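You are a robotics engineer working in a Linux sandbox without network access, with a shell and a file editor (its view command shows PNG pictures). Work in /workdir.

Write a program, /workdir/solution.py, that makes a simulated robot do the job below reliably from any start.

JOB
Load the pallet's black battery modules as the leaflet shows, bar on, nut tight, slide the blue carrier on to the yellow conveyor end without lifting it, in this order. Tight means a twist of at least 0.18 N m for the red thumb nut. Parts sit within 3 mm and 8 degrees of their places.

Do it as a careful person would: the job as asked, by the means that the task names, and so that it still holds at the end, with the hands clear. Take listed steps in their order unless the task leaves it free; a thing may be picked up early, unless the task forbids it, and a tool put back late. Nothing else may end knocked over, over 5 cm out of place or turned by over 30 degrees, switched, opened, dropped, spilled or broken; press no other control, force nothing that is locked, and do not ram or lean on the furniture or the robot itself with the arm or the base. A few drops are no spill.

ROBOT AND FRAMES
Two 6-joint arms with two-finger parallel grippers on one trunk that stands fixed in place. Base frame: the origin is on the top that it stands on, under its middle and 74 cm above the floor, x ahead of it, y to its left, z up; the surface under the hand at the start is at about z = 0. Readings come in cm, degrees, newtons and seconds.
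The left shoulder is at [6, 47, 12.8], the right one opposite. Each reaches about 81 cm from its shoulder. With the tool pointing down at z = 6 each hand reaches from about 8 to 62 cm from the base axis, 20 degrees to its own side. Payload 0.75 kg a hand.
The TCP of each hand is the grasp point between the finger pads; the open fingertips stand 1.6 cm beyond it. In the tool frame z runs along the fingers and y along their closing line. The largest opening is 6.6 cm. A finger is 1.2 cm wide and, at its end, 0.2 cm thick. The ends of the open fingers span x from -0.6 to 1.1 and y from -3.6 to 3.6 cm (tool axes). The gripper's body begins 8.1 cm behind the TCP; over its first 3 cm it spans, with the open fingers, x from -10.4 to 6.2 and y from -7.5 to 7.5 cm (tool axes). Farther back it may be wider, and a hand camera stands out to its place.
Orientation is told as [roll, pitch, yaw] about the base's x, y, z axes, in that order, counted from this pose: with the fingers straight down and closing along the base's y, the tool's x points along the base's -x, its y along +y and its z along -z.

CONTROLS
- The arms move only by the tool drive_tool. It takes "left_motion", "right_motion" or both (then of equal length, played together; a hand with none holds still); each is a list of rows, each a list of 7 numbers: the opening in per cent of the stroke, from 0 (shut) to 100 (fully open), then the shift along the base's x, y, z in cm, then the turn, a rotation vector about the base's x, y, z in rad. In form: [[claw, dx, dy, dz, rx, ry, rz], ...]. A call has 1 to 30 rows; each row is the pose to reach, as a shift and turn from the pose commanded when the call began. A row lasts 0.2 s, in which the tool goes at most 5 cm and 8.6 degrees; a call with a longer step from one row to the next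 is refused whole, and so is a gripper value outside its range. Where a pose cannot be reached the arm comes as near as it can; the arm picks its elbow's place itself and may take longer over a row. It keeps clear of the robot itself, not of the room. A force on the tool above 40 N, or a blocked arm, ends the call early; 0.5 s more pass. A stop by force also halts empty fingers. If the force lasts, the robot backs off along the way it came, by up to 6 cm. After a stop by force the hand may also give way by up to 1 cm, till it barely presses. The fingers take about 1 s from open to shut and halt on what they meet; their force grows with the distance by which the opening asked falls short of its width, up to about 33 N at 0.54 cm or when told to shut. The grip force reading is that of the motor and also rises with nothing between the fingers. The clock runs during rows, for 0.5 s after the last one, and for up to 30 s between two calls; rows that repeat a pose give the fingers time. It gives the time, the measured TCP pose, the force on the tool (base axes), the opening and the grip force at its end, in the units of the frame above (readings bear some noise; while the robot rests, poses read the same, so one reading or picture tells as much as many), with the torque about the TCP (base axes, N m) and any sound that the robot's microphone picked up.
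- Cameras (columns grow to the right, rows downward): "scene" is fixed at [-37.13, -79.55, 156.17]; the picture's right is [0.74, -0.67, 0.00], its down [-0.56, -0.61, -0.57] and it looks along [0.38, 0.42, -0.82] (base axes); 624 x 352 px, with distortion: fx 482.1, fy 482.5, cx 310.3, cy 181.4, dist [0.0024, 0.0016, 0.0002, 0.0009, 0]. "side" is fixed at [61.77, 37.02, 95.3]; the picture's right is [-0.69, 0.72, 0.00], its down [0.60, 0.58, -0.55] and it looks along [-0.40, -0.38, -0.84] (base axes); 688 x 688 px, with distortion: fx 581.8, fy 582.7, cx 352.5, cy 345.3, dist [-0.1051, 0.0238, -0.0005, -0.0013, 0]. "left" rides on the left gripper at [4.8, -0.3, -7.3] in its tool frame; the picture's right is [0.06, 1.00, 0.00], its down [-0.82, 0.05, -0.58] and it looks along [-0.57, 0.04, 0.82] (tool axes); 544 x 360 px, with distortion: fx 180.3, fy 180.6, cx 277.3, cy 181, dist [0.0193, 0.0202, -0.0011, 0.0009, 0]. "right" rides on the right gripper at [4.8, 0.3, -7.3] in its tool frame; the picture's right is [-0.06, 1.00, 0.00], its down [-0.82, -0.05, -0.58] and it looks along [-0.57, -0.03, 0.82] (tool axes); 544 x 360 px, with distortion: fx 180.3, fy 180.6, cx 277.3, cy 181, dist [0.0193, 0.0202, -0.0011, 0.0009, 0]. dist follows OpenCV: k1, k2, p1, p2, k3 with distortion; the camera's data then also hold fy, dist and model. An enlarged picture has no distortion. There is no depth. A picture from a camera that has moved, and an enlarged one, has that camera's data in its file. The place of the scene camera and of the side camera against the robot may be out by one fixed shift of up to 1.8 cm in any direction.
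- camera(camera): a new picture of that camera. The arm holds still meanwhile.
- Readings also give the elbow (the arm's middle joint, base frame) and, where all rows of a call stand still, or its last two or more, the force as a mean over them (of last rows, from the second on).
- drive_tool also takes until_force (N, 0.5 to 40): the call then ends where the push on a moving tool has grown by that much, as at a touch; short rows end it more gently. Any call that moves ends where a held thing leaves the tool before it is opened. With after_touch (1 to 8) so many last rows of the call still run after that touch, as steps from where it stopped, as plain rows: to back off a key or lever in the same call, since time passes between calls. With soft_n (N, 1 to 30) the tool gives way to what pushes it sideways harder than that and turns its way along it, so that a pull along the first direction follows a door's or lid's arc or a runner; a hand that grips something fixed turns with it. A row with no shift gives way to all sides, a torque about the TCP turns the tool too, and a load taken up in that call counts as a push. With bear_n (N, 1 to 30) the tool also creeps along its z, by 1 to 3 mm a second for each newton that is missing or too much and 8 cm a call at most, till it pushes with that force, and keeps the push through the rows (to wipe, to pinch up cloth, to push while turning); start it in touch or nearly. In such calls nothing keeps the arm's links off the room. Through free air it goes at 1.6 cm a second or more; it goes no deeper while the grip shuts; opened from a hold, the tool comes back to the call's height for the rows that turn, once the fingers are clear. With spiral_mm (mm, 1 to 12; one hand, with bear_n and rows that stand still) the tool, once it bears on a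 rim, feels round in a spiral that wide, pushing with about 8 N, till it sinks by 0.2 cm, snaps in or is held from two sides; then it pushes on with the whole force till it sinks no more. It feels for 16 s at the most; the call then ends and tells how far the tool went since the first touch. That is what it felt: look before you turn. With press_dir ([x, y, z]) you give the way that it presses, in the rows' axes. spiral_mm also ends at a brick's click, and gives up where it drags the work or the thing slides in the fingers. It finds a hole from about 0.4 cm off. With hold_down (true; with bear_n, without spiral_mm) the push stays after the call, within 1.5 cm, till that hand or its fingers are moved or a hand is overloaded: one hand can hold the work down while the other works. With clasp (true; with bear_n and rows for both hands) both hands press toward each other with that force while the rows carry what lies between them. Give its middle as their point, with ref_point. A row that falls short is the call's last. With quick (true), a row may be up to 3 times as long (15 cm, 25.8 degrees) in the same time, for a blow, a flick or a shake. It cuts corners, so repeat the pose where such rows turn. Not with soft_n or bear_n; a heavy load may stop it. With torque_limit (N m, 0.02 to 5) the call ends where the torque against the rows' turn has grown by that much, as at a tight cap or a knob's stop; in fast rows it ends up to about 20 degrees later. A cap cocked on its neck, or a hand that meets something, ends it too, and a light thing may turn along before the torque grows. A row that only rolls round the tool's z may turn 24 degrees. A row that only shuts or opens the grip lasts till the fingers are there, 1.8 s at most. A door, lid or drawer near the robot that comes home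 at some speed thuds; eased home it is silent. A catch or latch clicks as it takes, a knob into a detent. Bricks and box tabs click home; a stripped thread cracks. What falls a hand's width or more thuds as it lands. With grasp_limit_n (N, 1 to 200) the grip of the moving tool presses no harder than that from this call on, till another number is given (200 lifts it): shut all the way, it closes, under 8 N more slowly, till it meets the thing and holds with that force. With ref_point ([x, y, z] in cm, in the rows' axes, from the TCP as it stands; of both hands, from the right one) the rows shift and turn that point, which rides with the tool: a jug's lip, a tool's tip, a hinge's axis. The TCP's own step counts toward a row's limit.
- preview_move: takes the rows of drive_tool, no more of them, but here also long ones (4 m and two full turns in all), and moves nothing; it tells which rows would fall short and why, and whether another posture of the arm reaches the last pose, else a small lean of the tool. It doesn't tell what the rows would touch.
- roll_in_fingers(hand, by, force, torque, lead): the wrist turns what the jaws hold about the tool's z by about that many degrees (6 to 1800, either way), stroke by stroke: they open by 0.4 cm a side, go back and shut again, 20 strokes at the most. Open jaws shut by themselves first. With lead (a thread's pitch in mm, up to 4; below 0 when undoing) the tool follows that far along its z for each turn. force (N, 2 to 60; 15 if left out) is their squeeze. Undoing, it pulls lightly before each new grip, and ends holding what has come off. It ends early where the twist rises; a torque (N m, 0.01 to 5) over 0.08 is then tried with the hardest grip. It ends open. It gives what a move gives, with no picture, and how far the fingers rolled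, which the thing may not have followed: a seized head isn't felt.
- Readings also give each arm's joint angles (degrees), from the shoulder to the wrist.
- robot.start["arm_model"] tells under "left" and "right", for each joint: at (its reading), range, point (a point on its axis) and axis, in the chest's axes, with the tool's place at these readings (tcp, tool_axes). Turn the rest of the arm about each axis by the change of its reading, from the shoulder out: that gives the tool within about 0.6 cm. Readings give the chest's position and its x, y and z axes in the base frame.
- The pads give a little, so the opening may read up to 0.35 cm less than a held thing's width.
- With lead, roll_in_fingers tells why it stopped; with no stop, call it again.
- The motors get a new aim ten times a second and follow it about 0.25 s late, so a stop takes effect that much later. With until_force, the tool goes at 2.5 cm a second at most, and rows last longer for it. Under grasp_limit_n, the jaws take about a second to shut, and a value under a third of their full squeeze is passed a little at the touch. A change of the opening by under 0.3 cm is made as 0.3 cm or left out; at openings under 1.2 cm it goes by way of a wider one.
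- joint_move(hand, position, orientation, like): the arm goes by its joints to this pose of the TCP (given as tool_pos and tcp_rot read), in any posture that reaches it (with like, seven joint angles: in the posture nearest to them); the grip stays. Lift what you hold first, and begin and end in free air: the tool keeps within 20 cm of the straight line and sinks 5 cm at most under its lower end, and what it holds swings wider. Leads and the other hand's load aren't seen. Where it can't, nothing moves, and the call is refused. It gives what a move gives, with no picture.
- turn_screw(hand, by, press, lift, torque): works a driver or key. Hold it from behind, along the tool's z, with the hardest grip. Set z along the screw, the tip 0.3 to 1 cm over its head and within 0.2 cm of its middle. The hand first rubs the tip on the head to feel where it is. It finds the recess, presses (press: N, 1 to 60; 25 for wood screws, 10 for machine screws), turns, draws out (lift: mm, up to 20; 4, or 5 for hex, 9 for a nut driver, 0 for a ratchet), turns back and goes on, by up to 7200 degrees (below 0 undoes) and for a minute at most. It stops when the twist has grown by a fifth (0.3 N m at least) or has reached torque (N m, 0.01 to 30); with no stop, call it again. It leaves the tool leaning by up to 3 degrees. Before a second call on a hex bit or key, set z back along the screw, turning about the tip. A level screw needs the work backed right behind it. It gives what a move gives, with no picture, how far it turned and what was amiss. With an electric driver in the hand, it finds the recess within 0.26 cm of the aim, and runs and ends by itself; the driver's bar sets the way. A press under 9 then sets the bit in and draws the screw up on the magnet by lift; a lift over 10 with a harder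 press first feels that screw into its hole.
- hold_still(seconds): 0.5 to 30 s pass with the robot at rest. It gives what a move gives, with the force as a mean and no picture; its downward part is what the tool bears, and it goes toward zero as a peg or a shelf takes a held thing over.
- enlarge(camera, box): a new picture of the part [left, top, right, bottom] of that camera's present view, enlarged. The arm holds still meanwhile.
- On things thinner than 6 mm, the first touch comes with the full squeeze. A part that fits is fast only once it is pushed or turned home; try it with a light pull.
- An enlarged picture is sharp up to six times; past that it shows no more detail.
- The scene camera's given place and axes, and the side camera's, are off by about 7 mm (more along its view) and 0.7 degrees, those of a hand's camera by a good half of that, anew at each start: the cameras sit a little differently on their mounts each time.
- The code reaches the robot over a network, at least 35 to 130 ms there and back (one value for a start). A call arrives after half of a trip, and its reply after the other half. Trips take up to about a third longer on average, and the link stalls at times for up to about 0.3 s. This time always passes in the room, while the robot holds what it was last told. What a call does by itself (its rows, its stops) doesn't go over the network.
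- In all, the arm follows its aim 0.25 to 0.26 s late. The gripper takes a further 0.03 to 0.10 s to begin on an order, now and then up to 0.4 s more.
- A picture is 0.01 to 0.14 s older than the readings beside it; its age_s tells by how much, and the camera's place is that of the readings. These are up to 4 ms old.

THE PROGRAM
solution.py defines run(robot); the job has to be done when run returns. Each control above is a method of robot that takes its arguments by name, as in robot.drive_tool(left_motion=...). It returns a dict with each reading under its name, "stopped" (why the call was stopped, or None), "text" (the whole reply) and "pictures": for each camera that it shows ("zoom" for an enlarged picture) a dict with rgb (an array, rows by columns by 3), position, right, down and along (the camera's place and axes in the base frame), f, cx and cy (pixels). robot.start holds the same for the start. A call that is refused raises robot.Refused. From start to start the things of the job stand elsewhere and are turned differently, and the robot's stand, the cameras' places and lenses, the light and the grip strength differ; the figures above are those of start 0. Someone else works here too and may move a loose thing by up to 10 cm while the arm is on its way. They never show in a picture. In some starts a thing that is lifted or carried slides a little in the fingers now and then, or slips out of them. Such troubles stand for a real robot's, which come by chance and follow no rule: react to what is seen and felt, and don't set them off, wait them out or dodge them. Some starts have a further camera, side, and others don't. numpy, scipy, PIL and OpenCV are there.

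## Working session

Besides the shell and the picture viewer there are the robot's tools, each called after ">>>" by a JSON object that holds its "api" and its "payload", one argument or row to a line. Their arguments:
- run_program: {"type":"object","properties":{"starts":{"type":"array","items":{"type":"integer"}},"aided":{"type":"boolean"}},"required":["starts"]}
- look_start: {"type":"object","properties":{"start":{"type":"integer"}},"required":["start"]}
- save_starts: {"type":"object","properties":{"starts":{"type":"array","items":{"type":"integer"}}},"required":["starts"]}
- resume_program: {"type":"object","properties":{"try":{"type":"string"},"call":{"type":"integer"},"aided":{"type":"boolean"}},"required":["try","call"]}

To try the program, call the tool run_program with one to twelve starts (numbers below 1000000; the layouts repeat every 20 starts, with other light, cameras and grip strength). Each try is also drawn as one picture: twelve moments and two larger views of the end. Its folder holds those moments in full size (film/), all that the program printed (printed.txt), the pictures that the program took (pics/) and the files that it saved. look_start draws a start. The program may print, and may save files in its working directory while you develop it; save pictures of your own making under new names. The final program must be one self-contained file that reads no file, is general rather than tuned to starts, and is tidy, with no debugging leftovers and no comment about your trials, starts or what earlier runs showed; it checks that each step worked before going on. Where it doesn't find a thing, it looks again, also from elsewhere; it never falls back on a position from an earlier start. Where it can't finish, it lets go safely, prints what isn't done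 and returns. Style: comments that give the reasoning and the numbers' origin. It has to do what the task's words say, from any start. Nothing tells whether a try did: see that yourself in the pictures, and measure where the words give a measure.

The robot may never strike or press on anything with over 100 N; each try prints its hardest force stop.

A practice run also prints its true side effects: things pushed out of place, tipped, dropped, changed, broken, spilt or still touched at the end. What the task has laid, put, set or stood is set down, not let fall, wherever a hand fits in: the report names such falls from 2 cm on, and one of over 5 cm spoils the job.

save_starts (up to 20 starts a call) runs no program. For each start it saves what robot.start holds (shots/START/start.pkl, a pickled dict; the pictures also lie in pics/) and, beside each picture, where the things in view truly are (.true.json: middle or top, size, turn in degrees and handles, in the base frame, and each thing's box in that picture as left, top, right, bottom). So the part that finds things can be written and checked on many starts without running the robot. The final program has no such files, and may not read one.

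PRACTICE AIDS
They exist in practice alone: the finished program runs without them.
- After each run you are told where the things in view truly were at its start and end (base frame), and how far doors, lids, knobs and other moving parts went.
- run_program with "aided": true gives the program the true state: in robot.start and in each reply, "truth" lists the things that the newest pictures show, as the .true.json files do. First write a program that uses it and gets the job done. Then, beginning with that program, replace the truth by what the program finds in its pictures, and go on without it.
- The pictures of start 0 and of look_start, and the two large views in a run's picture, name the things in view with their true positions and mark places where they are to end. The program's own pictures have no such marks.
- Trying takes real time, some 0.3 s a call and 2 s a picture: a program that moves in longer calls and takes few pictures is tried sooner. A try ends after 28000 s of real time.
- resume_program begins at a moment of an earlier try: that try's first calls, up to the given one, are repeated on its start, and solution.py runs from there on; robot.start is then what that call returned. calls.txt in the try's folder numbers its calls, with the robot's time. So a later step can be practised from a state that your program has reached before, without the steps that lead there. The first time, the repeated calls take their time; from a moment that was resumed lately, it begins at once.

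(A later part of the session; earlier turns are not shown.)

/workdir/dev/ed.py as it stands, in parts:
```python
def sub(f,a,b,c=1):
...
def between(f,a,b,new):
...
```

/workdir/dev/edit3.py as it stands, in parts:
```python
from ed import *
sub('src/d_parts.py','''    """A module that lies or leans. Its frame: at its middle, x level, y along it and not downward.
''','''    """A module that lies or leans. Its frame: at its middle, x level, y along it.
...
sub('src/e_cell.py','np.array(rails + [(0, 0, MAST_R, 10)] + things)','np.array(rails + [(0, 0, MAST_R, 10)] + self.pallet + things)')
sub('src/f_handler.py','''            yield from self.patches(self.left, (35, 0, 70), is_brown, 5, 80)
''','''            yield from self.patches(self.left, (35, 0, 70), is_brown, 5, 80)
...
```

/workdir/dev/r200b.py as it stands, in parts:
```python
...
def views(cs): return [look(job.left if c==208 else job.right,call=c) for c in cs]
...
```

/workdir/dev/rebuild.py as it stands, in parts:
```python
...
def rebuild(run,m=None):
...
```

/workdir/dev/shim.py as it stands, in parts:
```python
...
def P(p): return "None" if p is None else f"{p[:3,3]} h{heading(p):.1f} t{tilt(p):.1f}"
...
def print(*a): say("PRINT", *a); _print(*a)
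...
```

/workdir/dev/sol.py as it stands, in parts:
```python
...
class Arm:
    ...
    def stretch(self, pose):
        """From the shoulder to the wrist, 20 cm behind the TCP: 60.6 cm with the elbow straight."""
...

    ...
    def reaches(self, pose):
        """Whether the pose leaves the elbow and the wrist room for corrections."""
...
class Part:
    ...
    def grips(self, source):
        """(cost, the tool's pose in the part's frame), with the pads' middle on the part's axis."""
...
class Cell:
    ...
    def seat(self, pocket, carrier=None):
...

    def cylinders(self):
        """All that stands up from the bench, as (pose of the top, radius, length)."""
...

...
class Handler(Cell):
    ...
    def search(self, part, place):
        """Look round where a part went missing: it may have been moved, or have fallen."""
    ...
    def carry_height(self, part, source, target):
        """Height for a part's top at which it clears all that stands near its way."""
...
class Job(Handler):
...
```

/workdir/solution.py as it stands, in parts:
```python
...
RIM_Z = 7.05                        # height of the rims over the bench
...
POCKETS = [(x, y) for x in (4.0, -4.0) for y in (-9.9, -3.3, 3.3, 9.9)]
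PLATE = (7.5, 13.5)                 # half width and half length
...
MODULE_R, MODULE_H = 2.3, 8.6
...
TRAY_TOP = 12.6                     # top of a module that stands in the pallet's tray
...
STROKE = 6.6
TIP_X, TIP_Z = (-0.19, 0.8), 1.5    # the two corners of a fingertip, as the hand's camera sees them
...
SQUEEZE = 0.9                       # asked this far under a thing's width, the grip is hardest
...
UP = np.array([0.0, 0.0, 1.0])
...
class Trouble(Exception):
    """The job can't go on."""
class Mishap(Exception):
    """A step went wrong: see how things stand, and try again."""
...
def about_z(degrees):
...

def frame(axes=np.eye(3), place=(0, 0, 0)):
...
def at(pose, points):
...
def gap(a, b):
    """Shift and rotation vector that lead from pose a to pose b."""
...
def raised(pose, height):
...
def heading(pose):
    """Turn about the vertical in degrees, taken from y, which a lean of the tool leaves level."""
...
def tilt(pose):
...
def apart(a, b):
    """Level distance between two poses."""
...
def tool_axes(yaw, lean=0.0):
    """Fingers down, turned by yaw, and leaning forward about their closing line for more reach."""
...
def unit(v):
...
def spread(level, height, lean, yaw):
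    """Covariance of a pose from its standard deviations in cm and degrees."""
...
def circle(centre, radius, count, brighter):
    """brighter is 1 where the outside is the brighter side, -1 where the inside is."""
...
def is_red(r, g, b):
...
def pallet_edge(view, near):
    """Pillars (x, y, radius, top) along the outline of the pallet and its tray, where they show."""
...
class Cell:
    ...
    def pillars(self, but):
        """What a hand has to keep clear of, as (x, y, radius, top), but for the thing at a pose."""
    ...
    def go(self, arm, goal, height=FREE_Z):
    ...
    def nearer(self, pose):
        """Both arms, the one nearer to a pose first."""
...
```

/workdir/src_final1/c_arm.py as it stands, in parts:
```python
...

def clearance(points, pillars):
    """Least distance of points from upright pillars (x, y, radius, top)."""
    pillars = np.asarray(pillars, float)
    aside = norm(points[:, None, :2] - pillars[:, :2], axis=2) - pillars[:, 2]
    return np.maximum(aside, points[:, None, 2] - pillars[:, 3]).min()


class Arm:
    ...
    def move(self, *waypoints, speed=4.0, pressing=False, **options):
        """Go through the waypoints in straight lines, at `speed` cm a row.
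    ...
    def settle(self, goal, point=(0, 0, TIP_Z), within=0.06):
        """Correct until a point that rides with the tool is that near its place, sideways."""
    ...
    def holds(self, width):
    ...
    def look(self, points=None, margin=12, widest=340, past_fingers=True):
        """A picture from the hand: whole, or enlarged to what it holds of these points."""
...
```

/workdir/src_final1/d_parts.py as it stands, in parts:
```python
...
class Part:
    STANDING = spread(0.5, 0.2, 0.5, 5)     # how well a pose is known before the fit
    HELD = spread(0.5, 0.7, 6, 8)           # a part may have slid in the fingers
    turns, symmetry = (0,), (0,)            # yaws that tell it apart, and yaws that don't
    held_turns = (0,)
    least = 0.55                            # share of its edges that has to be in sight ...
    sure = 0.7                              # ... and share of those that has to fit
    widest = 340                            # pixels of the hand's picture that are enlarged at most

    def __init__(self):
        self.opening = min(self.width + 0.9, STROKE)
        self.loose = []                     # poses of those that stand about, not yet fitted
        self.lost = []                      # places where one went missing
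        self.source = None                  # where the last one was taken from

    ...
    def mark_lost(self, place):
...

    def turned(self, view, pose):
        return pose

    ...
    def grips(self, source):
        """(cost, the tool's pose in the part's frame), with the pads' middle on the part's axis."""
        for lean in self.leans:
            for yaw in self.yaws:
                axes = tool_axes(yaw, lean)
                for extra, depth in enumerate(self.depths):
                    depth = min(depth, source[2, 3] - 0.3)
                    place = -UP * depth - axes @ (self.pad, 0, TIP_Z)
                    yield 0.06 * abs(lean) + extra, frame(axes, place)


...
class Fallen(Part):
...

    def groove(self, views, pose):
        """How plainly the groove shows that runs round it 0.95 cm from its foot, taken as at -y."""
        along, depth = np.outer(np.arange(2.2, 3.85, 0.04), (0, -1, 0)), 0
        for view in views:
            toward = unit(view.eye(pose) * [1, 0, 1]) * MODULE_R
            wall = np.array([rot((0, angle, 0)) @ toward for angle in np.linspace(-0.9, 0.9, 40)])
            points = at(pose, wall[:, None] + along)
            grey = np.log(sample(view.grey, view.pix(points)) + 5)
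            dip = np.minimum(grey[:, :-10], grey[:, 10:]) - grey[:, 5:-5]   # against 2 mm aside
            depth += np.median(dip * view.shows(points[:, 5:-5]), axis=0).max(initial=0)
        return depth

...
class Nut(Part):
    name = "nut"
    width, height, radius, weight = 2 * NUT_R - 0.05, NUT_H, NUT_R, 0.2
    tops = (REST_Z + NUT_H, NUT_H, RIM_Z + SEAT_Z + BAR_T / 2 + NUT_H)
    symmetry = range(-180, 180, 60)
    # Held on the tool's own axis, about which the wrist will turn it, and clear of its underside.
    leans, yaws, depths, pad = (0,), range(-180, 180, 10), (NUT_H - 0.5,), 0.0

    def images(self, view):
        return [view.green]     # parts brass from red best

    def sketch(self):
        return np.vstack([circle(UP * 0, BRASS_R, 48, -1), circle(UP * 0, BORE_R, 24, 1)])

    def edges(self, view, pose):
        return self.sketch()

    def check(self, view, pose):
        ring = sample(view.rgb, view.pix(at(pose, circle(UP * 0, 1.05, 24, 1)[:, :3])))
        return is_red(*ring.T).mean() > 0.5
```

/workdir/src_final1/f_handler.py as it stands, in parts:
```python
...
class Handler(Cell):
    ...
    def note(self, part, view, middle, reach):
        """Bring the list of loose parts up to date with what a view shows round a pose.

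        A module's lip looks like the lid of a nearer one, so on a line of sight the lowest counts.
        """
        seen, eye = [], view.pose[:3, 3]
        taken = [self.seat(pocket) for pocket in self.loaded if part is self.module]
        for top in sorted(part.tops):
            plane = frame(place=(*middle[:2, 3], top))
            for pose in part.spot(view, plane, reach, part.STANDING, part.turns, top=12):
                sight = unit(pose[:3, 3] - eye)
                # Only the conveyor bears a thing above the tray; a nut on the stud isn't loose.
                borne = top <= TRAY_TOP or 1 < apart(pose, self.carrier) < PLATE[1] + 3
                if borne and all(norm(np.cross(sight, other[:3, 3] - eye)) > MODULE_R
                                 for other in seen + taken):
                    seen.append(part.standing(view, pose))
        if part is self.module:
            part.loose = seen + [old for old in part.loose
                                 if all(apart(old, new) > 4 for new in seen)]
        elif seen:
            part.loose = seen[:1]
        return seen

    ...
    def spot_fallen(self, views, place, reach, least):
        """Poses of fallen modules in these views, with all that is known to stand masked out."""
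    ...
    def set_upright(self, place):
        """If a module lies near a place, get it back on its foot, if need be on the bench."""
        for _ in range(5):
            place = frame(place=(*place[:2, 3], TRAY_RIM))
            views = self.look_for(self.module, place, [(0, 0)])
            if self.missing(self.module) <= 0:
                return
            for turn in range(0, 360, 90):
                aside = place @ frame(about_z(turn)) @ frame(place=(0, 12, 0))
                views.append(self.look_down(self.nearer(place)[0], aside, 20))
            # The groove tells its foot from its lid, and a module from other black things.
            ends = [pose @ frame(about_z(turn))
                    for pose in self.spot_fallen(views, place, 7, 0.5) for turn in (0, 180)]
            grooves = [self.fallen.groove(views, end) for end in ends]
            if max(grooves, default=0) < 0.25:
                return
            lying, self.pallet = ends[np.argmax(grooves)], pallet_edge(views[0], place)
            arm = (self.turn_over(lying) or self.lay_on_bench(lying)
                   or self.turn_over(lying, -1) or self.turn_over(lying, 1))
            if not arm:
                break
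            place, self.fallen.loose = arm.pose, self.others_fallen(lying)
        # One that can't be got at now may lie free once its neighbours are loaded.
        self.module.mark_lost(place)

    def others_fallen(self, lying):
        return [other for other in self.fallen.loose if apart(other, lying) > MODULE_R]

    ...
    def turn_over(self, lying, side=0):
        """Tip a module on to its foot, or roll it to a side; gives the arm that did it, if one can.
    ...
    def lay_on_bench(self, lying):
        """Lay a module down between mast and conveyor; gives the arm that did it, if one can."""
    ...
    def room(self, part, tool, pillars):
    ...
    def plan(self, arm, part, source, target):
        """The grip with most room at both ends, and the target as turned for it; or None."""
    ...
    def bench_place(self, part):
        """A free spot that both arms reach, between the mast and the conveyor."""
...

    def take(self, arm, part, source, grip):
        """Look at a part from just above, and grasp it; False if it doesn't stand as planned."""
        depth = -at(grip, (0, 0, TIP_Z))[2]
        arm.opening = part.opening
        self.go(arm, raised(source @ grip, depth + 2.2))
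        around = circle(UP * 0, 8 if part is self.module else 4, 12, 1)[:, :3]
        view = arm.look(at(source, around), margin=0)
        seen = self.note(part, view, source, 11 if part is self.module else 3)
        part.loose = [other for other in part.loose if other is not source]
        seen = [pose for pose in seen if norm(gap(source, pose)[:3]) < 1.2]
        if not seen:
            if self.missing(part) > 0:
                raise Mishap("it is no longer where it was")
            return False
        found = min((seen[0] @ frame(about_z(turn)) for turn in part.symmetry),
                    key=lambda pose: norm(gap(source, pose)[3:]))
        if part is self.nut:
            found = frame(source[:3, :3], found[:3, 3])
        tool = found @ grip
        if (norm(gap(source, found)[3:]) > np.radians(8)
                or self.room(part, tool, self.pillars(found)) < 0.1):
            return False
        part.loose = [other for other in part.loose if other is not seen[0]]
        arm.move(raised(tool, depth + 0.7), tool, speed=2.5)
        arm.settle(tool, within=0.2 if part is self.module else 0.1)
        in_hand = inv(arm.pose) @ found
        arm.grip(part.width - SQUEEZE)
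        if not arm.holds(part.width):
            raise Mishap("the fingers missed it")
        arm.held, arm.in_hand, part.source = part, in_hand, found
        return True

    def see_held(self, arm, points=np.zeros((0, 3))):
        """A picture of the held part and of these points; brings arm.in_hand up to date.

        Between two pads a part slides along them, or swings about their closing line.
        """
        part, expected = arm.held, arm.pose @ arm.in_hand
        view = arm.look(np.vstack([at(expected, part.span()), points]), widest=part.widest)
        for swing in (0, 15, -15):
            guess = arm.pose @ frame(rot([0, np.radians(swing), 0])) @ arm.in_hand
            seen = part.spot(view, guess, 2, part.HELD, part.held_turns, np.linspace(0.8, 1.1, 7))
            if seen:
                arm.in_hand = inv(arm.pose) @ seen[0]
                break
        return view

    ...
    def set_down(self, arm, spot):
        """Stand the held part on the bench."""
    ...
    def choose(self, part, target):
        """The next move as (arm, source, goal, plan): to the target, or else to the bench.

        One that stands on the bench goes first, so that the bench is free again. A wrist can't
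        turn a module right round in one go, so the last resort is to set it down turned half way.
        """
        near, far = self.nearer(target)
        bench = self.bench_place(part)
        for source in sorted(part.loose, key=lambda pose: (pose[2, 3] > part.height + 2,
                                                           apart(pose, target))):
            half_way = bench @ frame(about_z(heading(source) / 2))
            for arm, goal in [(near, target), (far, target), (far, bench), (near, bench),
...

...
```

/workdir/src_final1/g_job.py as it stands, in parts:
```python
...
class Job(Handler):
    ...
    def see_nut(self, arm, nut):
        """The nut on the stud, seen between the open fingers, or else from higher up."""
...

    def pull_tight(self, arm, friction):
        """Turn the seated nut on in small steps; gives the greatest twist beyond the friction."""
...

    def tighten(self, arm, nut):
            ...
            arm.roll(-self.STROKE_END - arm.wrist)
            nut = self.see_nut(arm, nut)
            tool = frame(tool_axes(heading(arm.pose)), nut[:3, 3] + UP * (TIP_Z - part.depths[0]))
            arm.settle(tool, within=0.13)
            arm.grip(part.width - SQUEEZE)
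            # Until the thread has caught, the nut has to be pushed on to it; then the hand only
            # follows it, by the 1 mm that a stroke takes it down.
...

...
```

```bash
cd /workdir && python3 - <<'EOF'
import sys; sys.path.insert(0,'dev')
from ed import *
f='src/d_parts.py'
sub(f,'''    HELD = spread(0.5, 0.7, 6, 8)           # a part may have slid in the fingers
''','''    HELD = spread(0.5, 0.7, 6, 8)           # a part may have slid in the fingers
    LEANING = spread(0.5, 0.5, 5, 5)        # one that fell is known by its outline alone
    play = 0.9                              # the fingers open this much wider than it is
''')
sub(f,"self.opening = min(self.width + 0.9, STROKE)","self.opening = min(self.width + self.play, STROKE)")
sub(f,'''    def turned(self, view, pose):
        """The pose turned by less''','''    def borne(self, on_carrier):
        """At the height of the loaded ones, it can stand upright only in a pocket."""
        return norm(on_carrier[:2] - POCKETS, axis=1).min() < 0.8

    def turned(self, view, pose):
        """The pose turned by less''')
sub(f,'''    def groove(self, views, pose):''','''    def top(self, pose):
        """Its upper end as the frame of a module, turned as little as may be."""
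        z = pose[:3, 1]
        x = unit(np.cross((0, 1, 0), z))
        return frame(np.c_[x, np.cross(z, x), z], at(pose, (0, MODULE_H / 2, 0)))

    def groove(self, views, pose):''')
sub(f,'''    symmetry = range(-180, 180, 60)
''','''    symmetry, play = range(-180, 180, 60), 1.5      # nothing stands close to it
''')
sub(f,'''        return is_red(*ring.T).mean() > 0.5
''','''        return is_red(*ring.T).mean() > 0.5

    def borne(self, on_carrier):
        """It may lie on the modules or the bar; on the stud it isn't loose."""
        return 1 < norm(on_carrier[:2]) < PLATE[1] + 3
''')
f='src/f_handler.py'
sub(f,'''                # Only the conveyor bears a thing above the tray; a nut on the stud isn't loose.
                borne = top <= TRAY_TOP or 1 < apart(pose, self.carrier) < PLATE[1] + 3
''','''                borne = top <= TRAY_TOP or part.borne(at(inv(self.carrier), pose[:3, 3]))
''')
between(f,"            # The groove tells its foot from its lid, and","    def others_fallen(self, lying):",'''            # A lid on top, or the groove by the foot, tells a module from other black things.
            found = self.spot_fallen(views, place, 7, 0.42)
            lids = [lid for pose, view in product(found, views) if tilt(pose) > 55
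                    for lid in self.module.spot(view, self.fallen.top(pose), 1.5, Part.LEANING)]
            ends = [pose @ frame(about_z(turn)) for pose, turn in product(found, (0, 180))]
            grooves = [self.fallen.groove(views, end) for end in ends]
            if not lids and max(grooves, default=0) < 0.25:
                return
            self.pallet = pallet_edge(views[0], place)
            pose = lids[0] if lids else ends[np.argmax(grooves)]
            arm = self.stand_on_bench(pose) if lids else (
                self.turn_over(pose) or self.lay_on_bench(pose)
                or self.turn_over(pose, -1) or self.turn_over(pose, 1))
            if not arm:
                if pose[2, 3] > RIM_Z and apart(pose, self.carrier) < PLATE[1]:
                    raise Trouble("a module is stuck on the carrier")
                break
            place, self.fallen.loose = arm.pose, self.others_fallen(pose)
        # One that can't be got at now may lie free once its neighbours are loaded.
        self.module.mark_lost(place)

    def stand_on_bench(self, top):
        """Move a module that leans or stands on a rim; gives the arm that did it, if one can."""
        part = self.module
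        for arm in self.nearer(top):
            spot = self.bench_place(part) @ frame(about_z(heading(top)))
            if plan := self.plan(arm, part, top, spot):
                grip = plan[0]
                closer = part.spot(self.hover(arm, part, top, grip), top, 1.5, part.LEANING)
                self.grasp(arm, part, closer[0] if closer else top, grip)
                self.set_down(arm, spot)
                return arm
        return None

''')
between(f,"    def take(self, arm, part, source, grip):","        part.loose = [other for other in part.loose if other is not source]",'''    def hover(self, arm, part, source, grip):
        """A picture of a part from just above, between the open fingers."""
        arm.opening = part.opening
        self.go(arm, source @ backed_off(grip, 2.2))
        around = circle(UP * 0, 8 if part is self.module else 4, 12, 1)[:, :3]
        return arm.look(at(source, around), margin=0)

    def grasp(self, arm, part, source, grip):
        arm.move(source @ backed_off(grip, 0.7), source @ grip, speed=2.5)
        arm.settle(source @ grip, within=0.2 if part is self.module else 0.1)
        in_hand = inv(arm.pose) @ source
        arm.grip(part.width - SQUEEZE)
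        if not arm.holds(part.width):
            raise Mishap("the fingers missed it")
        arm.held, arm.in_hand, part.source = part, in_hand, source

    def take(self, arm, part, source, grip):
        """Look at a part again, and grasp it; False if it doesn't stand as planned."""
        view = self.hover(arm, part, source, grip)
        seen = self.note(part, view, source, 11 if part is self.module else 3)
''')
between(f,"        tool = found @ grip\n","    def see_held(self",'''        if (norm(gap(source, found)[3:]) > np.radians(8)
                or self.room(part, found @ grip, self.pillars(found)) < 0.1):
            return False
        part.loose = [other for other in part.loose if other is not seen[0]]
        self.grasp(arm, part, found, grip)
        return True

''')
sub(f,'''        One that stands on the bench goes first, so that the bench is free again. A wrist can't
        turn a module right round in one go, so the last resort is to set it down turned half way.
        """
        near, far = self.nearer(target)
        bench = self.bench_place(part)
        for source in sorted(part.loose, key=lambda pose: (pose[2, 3] > part.height + 2,
                                                           apart(pose, target))):
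''','''        One that is in the way has to go first; then one on the bench, to free that. A wrist can't
        turn a module right round in one go, so the last resort is to set it down turned half way.
        """
        near, far = self.nearer(target)
        bench = self.bench_place(part)
        sources = [pose for pose in part.loose if apart(pose, target) < part.width] or part.loose
        for source in sorted(sources, key=lambda pose: (pose[2, 3] > part.height + 2,
                                                        apart(pose, target))):
''')
sub('src/c_arm.py','''def clearance(points, pillars):''','''def backed_off(grip, distance):
    """A grip, drawn back along the part's axis till the fingertips are that far over its top."""
    return raised(grip, distance - at(grip, (0, 0, TIP_Z))[2])


def clearance(points, pillars):''')
f='src/g_job.py'
sub(f,'''    def pull_tight(self, arm, friction):''','''    def grip_nut(self, arm, nut):
        """Centre the open fingers over the nut before they go down round it; gives its pose."""
        for _ in range(3):
            nut = self.see_nut(arm, nut)
            tool = frame(tool_axes(heading(arm.pose)), nut[:3, 3] + UP * TIP_Z)
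            try:
                arm.settle(raised(tool, 0.3), within=0.3)
                arm.settle(raised(tool, -self.nut.depths[0]), within=0.13)
            except Mishap:
                arm.move(raised(arm.pose, 1.5))
                continue
            arm.grip(self.nut.width - SQUEEZE)
            return nut
        raise Trouble("the fingers don't get round the nut")

    def pull_tight(self, arm, friction):''')
between(f,"            nut = self.see_nut(arm, nut)\n            tool = frame(tool_axes(heading(arm.pose)), nut[:3, 3] + UP * (TIP_Z - part","            # Until the thread has caught",'''            nut = self.grip_nut(arm, nut)
''')
EOF
cat dev/ed.py; ./build.sh && awk 'length>100' solution.py; sed -n '/def set_upright/,/def others_fallen/p' src/f_handler.py; sed -n '/def tighten/,/def fit_nut/p' src/g_job.py
```

```text
def sub(f,a,b,c=1):
    f='/workdir/'+f
    s=open(f).read(); assert s.count(a)>=1,(f,a); open(f,'w').write(s.replace(a,b) if c==0 else s.replace(a,b,c))
def between(f,a,b,new):
    f='/workdir/'+f
    s=open(f).read(); i=s.index(a); j=s.index(b,i) if b else len(s); open(f,'w').write(s[:i]+new+s[j:])
    def set_upright(self, place):
        """If a module lies near a place, get it back on its foot, if need be on the bench."""
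        for _ in range(5):
            place = frame(place=(*place[:2, 3], TRAY_RIM))
            views = self.look_for(self.module, place, [(0, 0)])
            if self.missing(self.module) <= 0:
                return
            for turn in range(0, 360, 90):
                aside = place @ frame(about_z(turn)) @ frame(place=(0, 12, 0))
                views.append(self.look_down(self.nearer(place)[0], aside, 20))
            # A lid on top, or the groove by the foot, tells a module from other black things.
            found = self.spot_fallen(views, place, 7, 0.42)
            lids = [lid for pose, view in product(found, views) if tilt(pose) > 55
                    for lid in self.module.spot(view, self.fallen.top(pose), 1.5, Part.LEANING)]
            ends = [pose @ frame(about_z(turn)) for pose, turn in product(found, (0, 180))]
            grooves = [self.fallen.groove(views, end) for end in ends]
            if not lids and max(grooves, default=0) < 0.25:
                return
            self.pallet = pallet_edge(views[0], place)
            pose = lids[0] if lids else ends[np.argmax(grooves)]
            arm = self.stand_on_bench(pose) if lids else (
                self.turn_over(pose) or self.lay_on_bench(pose)
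                or self.turn_over(pose, -1) or self.turn_over(pose, 1))
            if not arm:
                if pose[2, 3] > RIM_Z and apart(pose, self.carrier) < PLATE[1]:
                    raise Trouble("a module is stuck on the carrier")
                break
            place, self.fallen.loose = arm.pose, self.others_fallen(pose)
        # One that can't be got at now may lie free once its neighbours are loaded.
        self.module.mark_lost(place)

    def stand_on_bench(self, top):
        """Move a module that leans or stands on a rim; gives the arm that did it, if one can."""
        part = self.module
        for arm in self.nearer(top):
            spot = self.bench_place(part) @ frame(about_z(heading(top)))
            if plan := self.plan(arm, part, top, spot):
                grip = plan[0]
                closer = part.spot(self.hover(arm, part, top, grip), top, 1.5, part.LEANING)
                self.grasp(arm, part, closer[0] if closer else top, grip)
                self.set_down(arm, spot)
                return arm
        return None

    def others_fallen(self, lying):
    def tighten(self, arm, nut):
        """Run the held nut down by strokes of the wrist, each centred anew, and pull it tight."""
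        part, friction, pulls = self.nut, [0.05], []
        seated = RIM_Z + CLAMPED_Z
        for _ in range(18):                 # its 8 mm of M8 thread take 8 strokes
            low = nut[2, 3] < seated + 0.45
            if arm.roll(self.STROKE_END - arm.wrist, torque_limit=0.12):
                friction.append(arm.twist)
            elif low:
                pulls.append(self.pull_tight(arm, np.median(friction)))
            else:
                arm.roll(-40)               # it binds far above the bar: ease it, and go on
            arm.move(arm.pose, pressing=True)
            arm.grip(part.opening)
            arm.move(raised(arm.pose, 1))   # so that the fingertips don't sweep the bar round
            # A weak grip slips short of the twist aimed at; then twice 0.19 N m has to do.
            if pulls and (pulls[-1] > self.TWIST - 0.04 or sum(pull > 0.19 for pull in pulls) > 1):
                if self.see_nut(arm, nut)[2, 3] > seated + 0.35:
                    break
                print(f"The nut is down on the bar, and tight with {max(pulls):.2f} N m.")
                return
            arm.roll(-self.STROKE_END - arm.wrist)
            nut = self.grip_nut(arm, nut)
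            # Until the thread has caught, the nut has to be pushed on to it; then the hand only
            # follows it, by the 1 mm that a stroke takes it down.
            if nut[2, 3] > seated + 0.6:
                arm.press(arm.pose, 5)
            else:
                arm.move(raised(arm.pose, -0.1), pressing=True)
        raise Trouble("the nut doesn't come tight on the bar")

    def fit_nut(self):
```

```bash
cd /workdir && cat > dev/cov.py <<'EOF'
from rebuild import *
m,job,PICS,look,start=rebuild('037_start200')
from numpy.linalg import norm
def lean(k,d,foot):
    best=None
    for t in np.arange(0,20.1,1):
        ax=np.array([np.cos(d)*np.sin(np.radians(t)),np.sin(d)*np.sin(np.radians(t)),np.cos(np.radians(t))])
        f=m.at(job.carrier,(*m.POCKETS[k],-m.POCKET_DEPTH))+[-foot*np.cos(d),-foot*np.sin(d),2.1*np.sin(np.radians(t))]
        top=f+8.6*ax
        if any(norm(top[:2]-c[0][:2,3])<(c[1] if c[1]>1 else .6)+2.25 for c in job.cylinders()): break
        x=m.unit(np.cross((0,1,0),ax)); best=m.frame(np.c_[x,np.cross(ax,x),ax],top)
    return best
import itertools
for cx,cy in [(27.5,-10.2),(32.5,-15.2),(32.5,4.8)][int(sys.argv[1]):int(sys.argv[2])]:
    job.carrier=m.frame(place=(cx,cy,m.RIM_Z)); job.module.loose=[]
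    for k in range(8):
        job.loaded=list(range(k)); row=''
        for d in np.radians(np.arange(0,360,30)):
            top=lean(k,d,.25); spot=job.bench_place(job.module)
            ok=next((a.side[0] for a in job.nearer(top) if job.plan(a,job.module,top,spot)),None)
            if not ok:
                pil=job.pillars(top); ok='(%.1f)'%max(job.room(job.module,top@g,pil) for c,g in job.module.grips(top))
            row+=f' {ok}{m.tilt(top):.0f}'
        print(cx,cy,k,row,flush=True)
EOF
cd dev; time (OMP_NUM_THREADS=1 python3 cov.py 0 1 > /tmp/c0 & OMP_NUM_THREADS=1 python3 cov.py 1 3 > /tmp/c1; wait); cat /tmp/c0 /tmp/c1
```

```text
Calibrated on 10 pictures, with a misfit of 0.7 sigma.
27.5 -10.2 0  r20 r20 r20 r20 r20 r20 r20 r20 r20 r20 r20 r20
27.5 -10.2 1  r20 r20 r20 r20 r19 r17 r20 r20 r19 r15 r19 r20
27.5 -10.2 2  r20 r20 r20 r20 r20 r20 r20 r17 (0.7)19 r15 r19 r20
27.5 -10.2 3  r20 l20 l20 l20 l20 l20 r20 r20 r19 r15 r19 r20
27.5 -10.2 4  r20 r20 r20 r20 r20 r20 r20 r20 r20 r20 r20 r20
27.5 -10.2 5  r20 r17 r19 r20 r20 r20 r20 r20 r19 r15 r19 r20
27.5 -10.2 6  r20 r20 r20 r20 r20 r20 r20 r20 r19 r15 (0.7)19 r17
27.5 -10.2 7  r20 l20 l20 l20 l20 l20 r20 r20 r19 r15 r19 r20
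Calibrated on 10 pictures, with a misfit of 0.7 sigma.
32.5 -15.2 0  r20 r20 r20 r20 r20 r20 r20 r20 r20 r20 r20 r20
32.5 -15.2 1  r20 r20 r20 r20 r19 r17 r20 r20 r19 r15 r19 r20
32.5 -15.2 2  r20 r20 r20 r20 r20 r20 r20 r17 (0.7)19 r15 r19 r20
32.5 -15.2 3  r20 r20 r20 r20 r20 r20 r20 r20 r19 r15 r19 r20
32.5 -15.2 4  r20 r20 r20 r20 r20 r20 r20 r20 r20 r20 r20 r20
32.5 -15.2 5  r20 r17 r19 r20 r20 r20 r20 r20 r19 r15 r19 r20
32.5 -15.2 6  r20 r20 r20 r20 r20 r20 r20 r20 r19 r15 (0.7)19 r17
32.5 -15.2 7  r20 r20 r20 r20 r20 r20 r20 r20 r19 r15 r19 r20
32.5 4.8 0  r20 r20 r20 r20 r20 r20 r20 r20 r20 r20 r20 r20
32.5 4.8 1  (3.0)20 l20 l20 l20 l19 l17 l20 l20 r19 r15 r19 r20
32.5 4.8 2  l20 l20 l20 l20 l20 l20 l20 l17 l19 l15 (2.1)19 (3.3)20
32.5 4.8 3  l20 l20 l20 l20 l20 l20 l20 l20 l19 l15 l19 l20
32.5 4.8 4  r20 r20 r20 r20 r20 r20 r20 r20 r20 r20 r20 r20
32.5 4.8 5  (1.2)20 l17 l19 l20 l20 l20 l20 l20 r19 r15 r19 r20
32.5 4.8 6  l20 l20 l20 l20 l20 l20 l20 l20 l19 l15 l19 l17
32.5 4.8 7  l20 l20 l20 l20 l20 l20 l20 l20 l19 l15 l19 l20
real	0m44.091s
user	1m10.815s
sys	0m0.283s
```

```bash
cd /workdir/dev && sed -e '/^import itertools/,$d' cov.py > cov2.py && cat >> cov2.py <<'EOF'
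for (cx,cy),k,d in [((27.5,-10.2),6,300),((27.5,-10.2),2,240),((32.5,4.8),1,0),((32.5,4.8),2,300),((32.5,4.8),5,0)]:
    job.carrier=m.frame(place=(cx,cy,m.RIM_Z)); job.module.loose=[]; job.loaded=list(range(k))
    top=lean(k,np.radians(d),.25); spot=job.bench_place(job.module); pil=job.pillars(top); H=job.carry_height(job.module,top,spot)
    print(cx,cy,k,d,m.P(top),H)
    n=0
    for c,g in sorted(job.module.grips(top),key=lambda cg:-job.room(job.module,top@cg[1],pil)):
        r=job.room(job.module,top@g,pil)
        if r<0.1: continue
        for a in job.arms:
            e=top@g
            if -130<a.sign*m.heading(e)<55 and a.stretch(e)<63 and n<6:
                n+=1
                print('  ',a.side[0],'lean',round(c/.06),'h%.0f'%m.heading(e),'room %.2f %.2f'%(r,job.room(job.module,spot@g,pil)),'stretch %.1f'%a.stretch(m.raised(e,H-top[2,3])),[a.reaches(p) for p in (e,m.raised(e,H-top[2,3]),spot@g,m.raised(spot@g,H-8.6))])
EOF
OMP_NUM_THREADS=1 python3 cov2.py
```

```text
Calibrated on 10 pictures, with a misfit of 0.7 sigma.
27.5 -10.2 6 300 [24.77 -9.11 14.3 ] h-2.9 t19.0 26.89
   l lean 18 h-61 room 0.68 1.41 stretch 67.7 [False, False, np.True_, np.True_]
   l lean 18 h-67 room 0.60 1.30 stretch 67.6 [False, False, np.True_, np.True_]
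   l lean 18 h-56 room 0.45 1.46 stretch 67.8 [False, False, np.True_, np.True_]
   l lean 18 h-73 room 0.42 1.17 stretch 67.6 [False, False, np.True_, np.True_]
   l lean 18 h-78 room 0.24 1.11 stretch 67.6 [False, False, np.True_, np.True_]
27.5 -10.2 2 240 [30.23 -9.11 14.3 ] h2.9 t19.0 26.89
32.5 4.8 1 0 [39.19  1.5  14.28] h0.0 t20.0 26.89
   l lean 18 h-128 room 2.90 3.52 stretch 66.0 [False, False, np.True_, np.True_]
   l lean 18 h-122 room 2.74 3.52 stretch 65.5 [False, False, np.True_, np.True_]
   l lean 12 h-128 room 2.71 3.75 stretch 66.9 [False, False, np.True_, np.True_]
   r lean 12 h77 room 2.66 4.00 stretch 67.0 [False, False, np.True_, np.True_]
   l lean 12 h-115 room 2.59 3.75 stretch 66.3 [False, False, np.True_, np.True_]
   l lean 18 h-115 room 2.59 3.52 stretch 65.1 [np.False_, False, np.True_, np.True_]
32.5 4.8 2 300 [37.77  5.89 14.3 ] h-2.9 t19.0 26.89
   l lean 18 h-120 room 2.15 3.52 stretch 64.5 [np.True_, False, np.True_, np.True_]
   l lean 12 h-120 room 1.92 3.75 stretch 65.2 [np.True_, False, np.True_, np.True_]
   l lean 18 h-114 room 1.91 3.52 stretch 64.1 [np.True_, False, np.True_, np.True_]
   l lean 18 h-126 room 1.86 3.52 stretch 64.9 [False, False, np.True_, np.True_]
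   l lean 12 h-126 room 1.66 3.75 stretch 65.5 [False, False, np.True_, np.True_]
   l lean 18 h-108 room 1.44 3.53 stretch 63.7 [np.True_, False, np.True_, np.True_]
32.5 4.8 5 0 [31.19  1.5  14.28] h0.0 t20.0 26.89
   l lean 18 h34 room 1.20 2.40 stretch 64.8 [np.True_, False, np.True_, False]
   r lean 18 h34 room 1.20 2.40 stretch 61.5 [np.True_, False, np.True_, np.True_]
   l lean 18 h28 room 1.07 2.40 stretch 64.3 [np.True_, False, np.True_, False]
   r lean 18 h28 room 1.07 2.40 stretch 61.8 [np.True_, False, np.True_, np.True_]
   l lean 18 h40 room 1.04 2.40 stretch 65.3 [np.True_, False, np.True_, False]
   r lean 18 h40 room 1.04 2.40 stretch 61.2 [np.True_, False, np.True_, np.True_]
```

```bash
cd /workdir && python3 - <<'EOF'
import sys; sys.path.insert(0,'dev')
from ed import *
f='src/d_parts.py'
sub(f,'''        """(cost, the tool's pose in the part's frame), with the pads' middle on the part's axis."""
        for lean in self.leans:
''','''        """(cost, the tool's pose in the part's frame), with the pads' middle on the part's axis.

        To a part that is tilted itself, the hand may have to lean more, and either way.
        """
        for lean in self.leans if tilt(source) < 3 else range(-18, 31, 6):
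''')
EOF
./build.sh; cd dev; time (OMP_NUM_THREADS=1 python3 cov.py 0 1 > /tmp/c0 & OMP_NUM_THREADS=1 python3 cov.py 2 3 > /tmp/c1; wait); cat /tmp/c0 /tmp/c1 | grep "("
cd ..; cat > dev/exp_t.py <<'EOF'

_lm = Job.load_modules
def t(s):
    s.right.opening = s.left.opening = 5.5
    s.search(s.module, s.seat(6))
    _lm(s)
Job.load_modules = t
EOF
./build.sh dev/shim.py dev/state.py dev/exp_t.py
```

```text
real	0m48.384s
user	1m24.727s
sys	0m0.188s
```

>>> {"api": "resume_program", "payload": {
  "try": "037_start200",
  "call": 198,
  "aided": true
}}

```text
start 200: the program ran to its end; ended at 977 s after 390 calls; force stops 0; side effects: none; picture: runs/040_start200/film.png
truly, at the start (base frame, cm): compact battery module middle [40.2, 34.3, 8.3], turned -109.0 degrees; compact battery module middle [40.0, 27.5, 8.3], turned -60.0 degrees; compact battery module middle [39.5, 20.8, 8.3], turned -128.0 degrees; compact battery module middle [39.2, 14.0, 8.3], turned -95.0 degrees; compact battery module middle [31.2, 34.6, 8.3], turned -78.0 degrees; compact battery module middle [30.9, 27.8, 8.3], turned -87.0 degrees; compact battery module middle [30.8, 21.1, 8.3], turned -109.0 degrees; compact battery module middle [30.6, 14.2, 8.3], turned -119.0 degrees; hold-down bar middle [42.7, -28.5, 5.5], turned -83.0 degrees; red thumb nut middle [44.7, -44.9, 5.7], turned -83.0 degrees; blue carrier middle [27.5, -10.2, 10.4], turned -90.0 degrees; conveyor roller middle [27.5, -24.3, 3.0], turned to 0.0 degrees (shut 0.0, open 360.0); shallow cardboard tray middle [35.3, 24.3, 5.0], turned -92.0 degrees; conveyor roller middle [27.5, -29.3, 3.0], turned to 0.0 degrees (shut 0.0, open 360.0); quarter pallet middle [35.3, 24.3, 1.8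], turned -92.0 degrees; conveyor roller middle [27.5, -34.4, 3.0], turned to 0.0 degrees (shut 0.0, open 360.0)
truly, at the end (base frame, cm): compact battery module middle [14.4, -2.9, 4.3], turned -89.0 degrees; compact battery module middle [23.5, -46.9, 9.7], turned -92.0 degrees; compact battery module middle [31.5, -33.7, 9.7], turned -90.0 degrees; compact battery module middle [31.6, -46.8, 9.7], turned -90.0 degrees; compact battery module middle [23.9, -41.3, 10.2], turned -89.0 degrees; compact battery module middle [23.5, -53.6, 9.7], turned -90.0 degrees; compact battery module middle [31.6, -40.3, 9.7], turned -90.0 degrees; compact battery module middle [31.6, -53.5, 9.7], turned -90.0 degrees; hold-down bar middle [42.7, -28.5, 5.5], turned -83.0 degrees; red thumb nut middle [44.7, -44.9, 5.7], turned -83.0 degrees; blue carrier middle [27.5, -43.6, 10.4], turned -90.0 degrees; conveyor roller middle [27.5, -39.4, 3.0], turned to 792.2 degrees (shut 0.0, open 360.0); conveyor roller middle [27.5, -44.5, 3.0], turned to 562.4 degrees (shut 0.0, open 360.0); conveyor roller middle [27.5, -34.4, 3.0], turned to 1020.9 degrees (shut 0.0, open 360.0); conveyor roller middle [27.5, -49.5, 3.0], turned to 327.7 degrees (shut 0.0, open 360.0); conveyor roller middle [27.5, -29.3, 3.0], turned to 1200.5 degrees (shut 0.0, open 360.0)
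truly, parts that move: conveyor roller turns from 0 (shut) to 360 (open) degrees: 0 at the start, 0 to 1209.1 on the way, 1209.1 at the end; conveyor roller turns from 0 (shut) to 360 (open) degrees: 0 at the start, 0 to 1200.5 on the way, 1200.5 at the end; conveyor roller turns from 0 (shut) to 360 (open) degrees: 0 at the start, 0 to 1020.9 on the way, 1020.9 at the end; conveyor roller turns from 0 (shut) to 360 (open) degrees: 0 at the start, 0 to 792.2 on the way, 792.2 at the end; conveyor roller turns from 0 (shut) to 360 (open) degrees: 0 at the start, 0 to 562.4 on the way, 562.4 at the end; conveyor roller turns from 0 (shut) to 360 (open) degrees: 0 at the start, 0 to 327.7 on the way, 327.7 at the end; conveyor roller turns from 0 (shut) to 360 (open) degrees: 124.4 at the start, 124.4 to 124.4 on the way, 124.4 at the end; conveyor roller turns from 0 (shut) to 360 (open) degrees: 0 at the start, 0 to 0 on the way, 0 at the end
The module: the hand was held up on its way.
The module: it is no longer where it was.
The module: stopped in row 15 (left hand): the held thing left the tool; the commanded pose is now the measured one.
The module: its pocket isn't where it was.
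The module: its pocket isn't where it was.
The module: its pocket isn't where it was.
The module: its pocket isn't where it was.
The module: its pocket isn't where it was.
The module: its pocket isn't where it was.
The module: it is no longer where it was.
The module: its pocket isn't where it was.
The module: it slipped out of the fingers.
Stopped: the module couldn't be brought to its place. Not done: loading the modules, putting the bar on, tightening the nut, sliding the carrier.
```

```bash
cd /workdir && awk -F'[][]' '{n=$2+0} /^\[/{cur=n} cur<=75' runs/040_start200/log.txt | cut -c1-200 | grep -v "note module [0-9/. ]*$" | head -70
```

```text
[  1] move r t=315 to [23.28 -7.45 29.07] h-0.2 t1.2 err [-0.    0.02  0.01] 0.0deg F[-2.  -6.3 -3.9] w6.6
[  2] renew_command r unsure False slack [-0.02  0.35  0.25 -0.   -0.06 -0.02]
[  3] move r t=316 to [23.   -7.3  29.83] h-0.0 t0.0 err [ 0.03  0.08 -0.43] 0.7deg F[ 0.  -0.7 -3.4] w6.6
[  5] move r t=319 to [13.   -7.3  29.83] h-0.0 t0.0 err [ 0.08  0.07 -0.1 ] 0.2deg F[1.9 4.  2.3] w6.6
[  7] move r t=321 to [32.01 -7.3  30.32] h-0.0 t6.0 err [ 0.06  0.11 -0.31] 0.3deg F[-4.8 -7.4 -6. ] w6.6
[  9] move r t=324 to [ 23.   -22.3   29.83] h-0.0 t0.0 err [-0.17 -0.07 -0.12] 0.2deg F[1.9 3.2 2.9] w6.6
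[ 11] move r t=326 to [ 24.98 -40.99  27.  ] h-0.0 t0.0 err [-0.19  0.07  0.08] 0.2deg F[2.5 1.7 2.3] w6.6
[ 12] move l t=328 to [24.77 41.28 27.24] h-0.1 t0.6 err [-0.06  0.07  0.06] 0.2deg F[ 0.7 -0.4 -1.7] w6.6
[ 13] renew_command l unsure False slack [-0.12  0.28  0.18  0.12 -0.2  -0.16]
[ 14] move l t=331 to [23.59  8.09 29.84] h-0.0 t0.0 err [-0.02  0.03 -0.42] 0.4deg F[-2.4  5.9 -4.4] w6.6
[ 15] refine 0.61 [24.21 -7.9   9.77] h-149.8 t73.2| err [ 0.11 -0.1  -0.43] trueyaw 7 tilt 20
[ 15] refine 0.46 [24.77 -9.3   5.96] h29.0 t35.7| err [ 0.67 -1.5  -4.24] trueyaw 7 tilt 20
[ 15] refine 0.49 [24.52 -8.55  9.6 ] h-150.6 t57.3| err [ 0.42 -0.75 -0.6 ] trueyaw 7 tilt 20
[ 15] refine 0.44 [25.25 -9.92 10.26] h28.6 t62.0| err [ 1.15 -2.12  0.06] trueyaw 7 tilt 20
[ 15] refine 0.41 [25.82 -8.24  7.55] h-120.9 t7.8| err [ 1.72 -0.44 -2.65] trueyaw 7 tilt 20
[ 15] refine 0.46 [24.73 -9.57  5.01] h22.0 t34.9| err [ 0.63 -1.77 -5.19] trueyaw 7 tilt 20
[ 15] refine 0.35 [ 37.   -20.44   4.46] h19.5 t32.9| err [ 5.4  -0.44 -5.24] trueyaw 0 tilt 0
[ 15] refine 0.39 [ 37.61 -20.68   2.67] h113.5 t69.2| err [ 6.01 -0.68 -7.03] trueyaw 0 tilt 0
[ 15] refine 0.39 [26.84 -9.4  13.21] h-115.4 t16.3| err [ 2.74 -1.6   3.01] trueyaw 7 tilt 20
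[ 15] find 5 views:
        [24.21 -7.9   9.77] h-149.8 t73.2
        [ 37.61 -20.68   2.67] h113.5 t69.2
[ 16] move l t=336 to [24.98 41.01 27.  ] h-0.0 t0.0 err [-0.25  0.17  0.15] 0.1deg F[ 3.4 -1.5  2.1] w6.6
[ 17] move r t=339 to [23.67 -8.17 29.83] h-0.0 t0.0 err [-0.05  0.15 -0.24] 0.6deg F[-3.2 -7.4 -4.5] w6.6
[ 19] move r t=341 to [12.38 -0.63 32.21] h-0.0 t24.0 err [-0.01 -0.01 -0.21] 0.4deg F[ 0.9 -8.4 -6.3] w6.6
[ 21] move r t=345 to [13.   -9.72 29.83] h90.0 t0.0 err [-0.03  0.1  -0.23] 0.4deg F[0.7 5.9 3.1] w6.6
[ 23] move r t=349 to [ 22.39 -20.17  29.83] h-0.0 t0.0 err [-0.13  0.06 -0.04] 0.2deg F[2.5 5.3 2.4] w6.6
[ 25] move r t=352 to [ 36.48 -12.44  30.32] h90.0 t6.0 err [ 0.04  0.06 -0.29] 0.4deg F[-6.  -5.8 -6.1] w6.6
[ 26] refine 0.38 [25.95 -8.66  7.88] h-132.4 t29.2| err [ 1.85 -0.86 -2.32] trueyaw 7 tilt 20
[ 26] refine 0.48 [25.33 -7.45  3.97] h74.0 t62.0| err [ 1.23  0.35 -6.23] trueyaw 7 tilt 20
[ 26] refine 0.45 [ 24.56 -10.84  12.13] h1.6 t23.6| err [ 0.46 -3.04  1.93] trueyaw 7 tilt 20
[ 26] refine 0.35 [28.28 -8.98  2.95] h-126.6 t39.3| err [-3.32 -2.18 -6.75] trueyaw 0 tilt 0
[ 26] refine 0.35 [23.03 -7.91 10.28] h144.9 t69.3| err [-1.07 -0.11  0.08] trueyaw 7 tilt 20
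[ 26] refine 0.43 [26.09 -8.    5.28] h66.9 t37.7| err [ 1.99 -0.2  -4.92] trueyaw 7 tilt 20
[ 26] refine 0.37 [25.54 -8.19  9.96] h84.8 t1.8| err [ 1.44 -0.39 -0.24] trueyaw 7 tilt 20
[ 26] refine 0.39 [26.03 -8.48  7.22] h62.2 t12.5| err [ 1.93 -0.68 -2.98] trueyaw 7 tilt 20
[ 26] refine 0.38 [26.16 -7.15  7.43] h-94.0 t25.5| err [ 2.06  0.65 -2.77] trueyaw 7 tilt 20
[ 26] refine 0.42 [28.47 -8.83  2.57] h-120.4 t30.5| err [-3.13 -2.03 -7.13] trueyaw 0 tilt 0
[ 26] find 5 views:
        [25.33 -7.45  3.97] h74.0 t62.0
[ 26] groove 0.00
[ 26] groove 0.00
[ 27] move r t=357 to [ 37.08 -20.95  29.83] h-0.0 t0.0 err [ 0.08 -0.05 -0.38] 0.8deg F[4.9 3.7 3. ] w6.6
[ 29] move r t=359 to [33.07 -8.95 30.32] h-0.0 t6.0 err [-0.03  0.05 -0.28] 0.4deg F[-4.5 -7.3 -5.4] w6.6
[ 31] move r t=363 to [ 25.88 -22.49  29.83] h90.0 t0.0 err [ 0.07  0.01 -0.21] 0.4deg F[2.6 4.6 2.4] w6.6
[ 33] move r t=367 to [ 35.8  -32.95  29.83] h-0.0 t0.0 err [ 0.07  0.16 -0.31] 0.6deg F[-4.7 -2.5 -4.6] w6.6
[ 35] move r t=371 to [ 49.88 -28.24  30.88] h90.0 t12.0 err [ 0.06 -0.1  -0.32] 0.4deg F[-8.6 -2.  -6.3] w6.6
[ 36] find 5 views:
[ 37] move r t=375 to [ 24.98 -40.99  27.  ] h-0.0 t0.0 err [ 0.06  0.05 -0.01] 0.3deg F[3.3 1.6 2.5] w6.6
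[ 38] move l t=379 to [40.18 34.48 16.23] h-85.0 t18.0 err [-0.13  0.14 -0.27] 0.5deg F[1.5 0.  2.7] w5.5
        [40.52 34.06 12.7 ] h-19.0 t0.0| err [ 0.32 -0.24  0.1 ] trueyaw -19 tilt 0
[ 40] move l t=381 to [40.51 34.24 11.72] h-85.0 t18.0 err [ 0.05 -0.08 -0.02] 0.5deg F[0.  0.2 1.9] w5.5
[ 41] grip l 3.7 -> 4.51 f26.2
[ 42] move l t=387 to [23.53 -6.93 23.48] h-66.3 t17.9 err [-0.03  0.11 -0.26] 0.4deg F[-2.7  8.5 -5.1] w4.51
[ 43] see_held module 71/0.99 71/0.99 20/0.28 71/0.99 71/0.99 [23.5  -6.91 24.24] h-2.4 t0.5 inhand [-0.3  -0.07 -0.98] d[ 0.09 -0.02 -0.05] [0.7 0.2 1.9] | err [-0.02 -0.07  0.04] trueyaw -2 tilt 1
[ 44] PRINT The module: the hand was held up on its way.
[ 45] move l t=390 to [23.32 -6.95 18.25] h-64.3 t20.0 err [-0.04  0.16 -0.38] 0.5deg F[ 2.3 -3.7 -1.2] w4.49
[ 46] renew_command l unsure False slack [ 0.07 -0.95 -0.23  0.05 -0.    0.04]
[ 47] move l t=392 to [14.32  1.01 16.43] h-64.3 t18.1 err [ 0.16  0.08 -0.25] 0.1deg F[ 0.7 -6.3 -0.1] w4.49
[ 48] see_held module 32/0.44 23/0.32 16/0.24 24/0.33 25/0.35 25/0.35 15/0.21 22/0.43 None | err [-0.22  0.93 -0.3 ] trueyaw -10 tilt 30
[ 49] move l t=394 to [14.32  1.01  9.08] h-64.3 t18.1 err [-0.02  0.01  0.01] 0.3deg F[-0.2 -0.4  1. ] w4.49
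[ 50] move l t=396 to [14.32  1.01  7.23] h-64.3 t18.1 err [-0.06 -0.17  0.52] 0.8deg F[-0.4  1.  13.2] w4.49
[ 51] move l t=396 to [14.26  0.84  7.75] h-64.5 t18.9 err [-0.01 -0.01  0.01] 0.1deg F[-0.5  2.1  5.4] w4.49
[ 52] grip l 5.5 -> 5.47 f0.1
[ 53] move l t=400 to [14.25  0.83 11.75] h-64.5 t19.0 err [-0.03 -0.02 -0.17] 0.4deg F[ 0.1  0.5 -2.7] w5.47
[ 54] move l t=404 to [24.98 41.01 27.  ] h-0.0 t0.0 err [ 0.11  0.14 -0.31] 0.8deg F[-2.3  0.2 -4. ] w5.47
[ 55] move r t=407 to [ 27.23 -10.62  29.83] h-0.3 t0.0 err [-0.02  0.08 -0.26] 0.5deg F[-3.1 -6.2 -4.4] w6.6
[ 57] move r t=408 to [ 27.17 -20.62  29.83] h-0.3 t0.0 err [ 0.01  0.03 -0.06] 0.3deg F[3.4 3.3 3.1] w6.6
[ 58] find_again 126/0.76 110/0.67 67/0.39 [ 27.63 -14.78   7.05] h-0.3 t0.0| err [ 0.13 -0.18 -0.05] trueyaw 0 tilt 0
[ 59] move r t=413 to [14.19  1.14 12.47] h89.4 t0.0 err [-0.01 -0.05 -0.18] 0.3deg F[-0.2  0.7  2.1] w5.5
```

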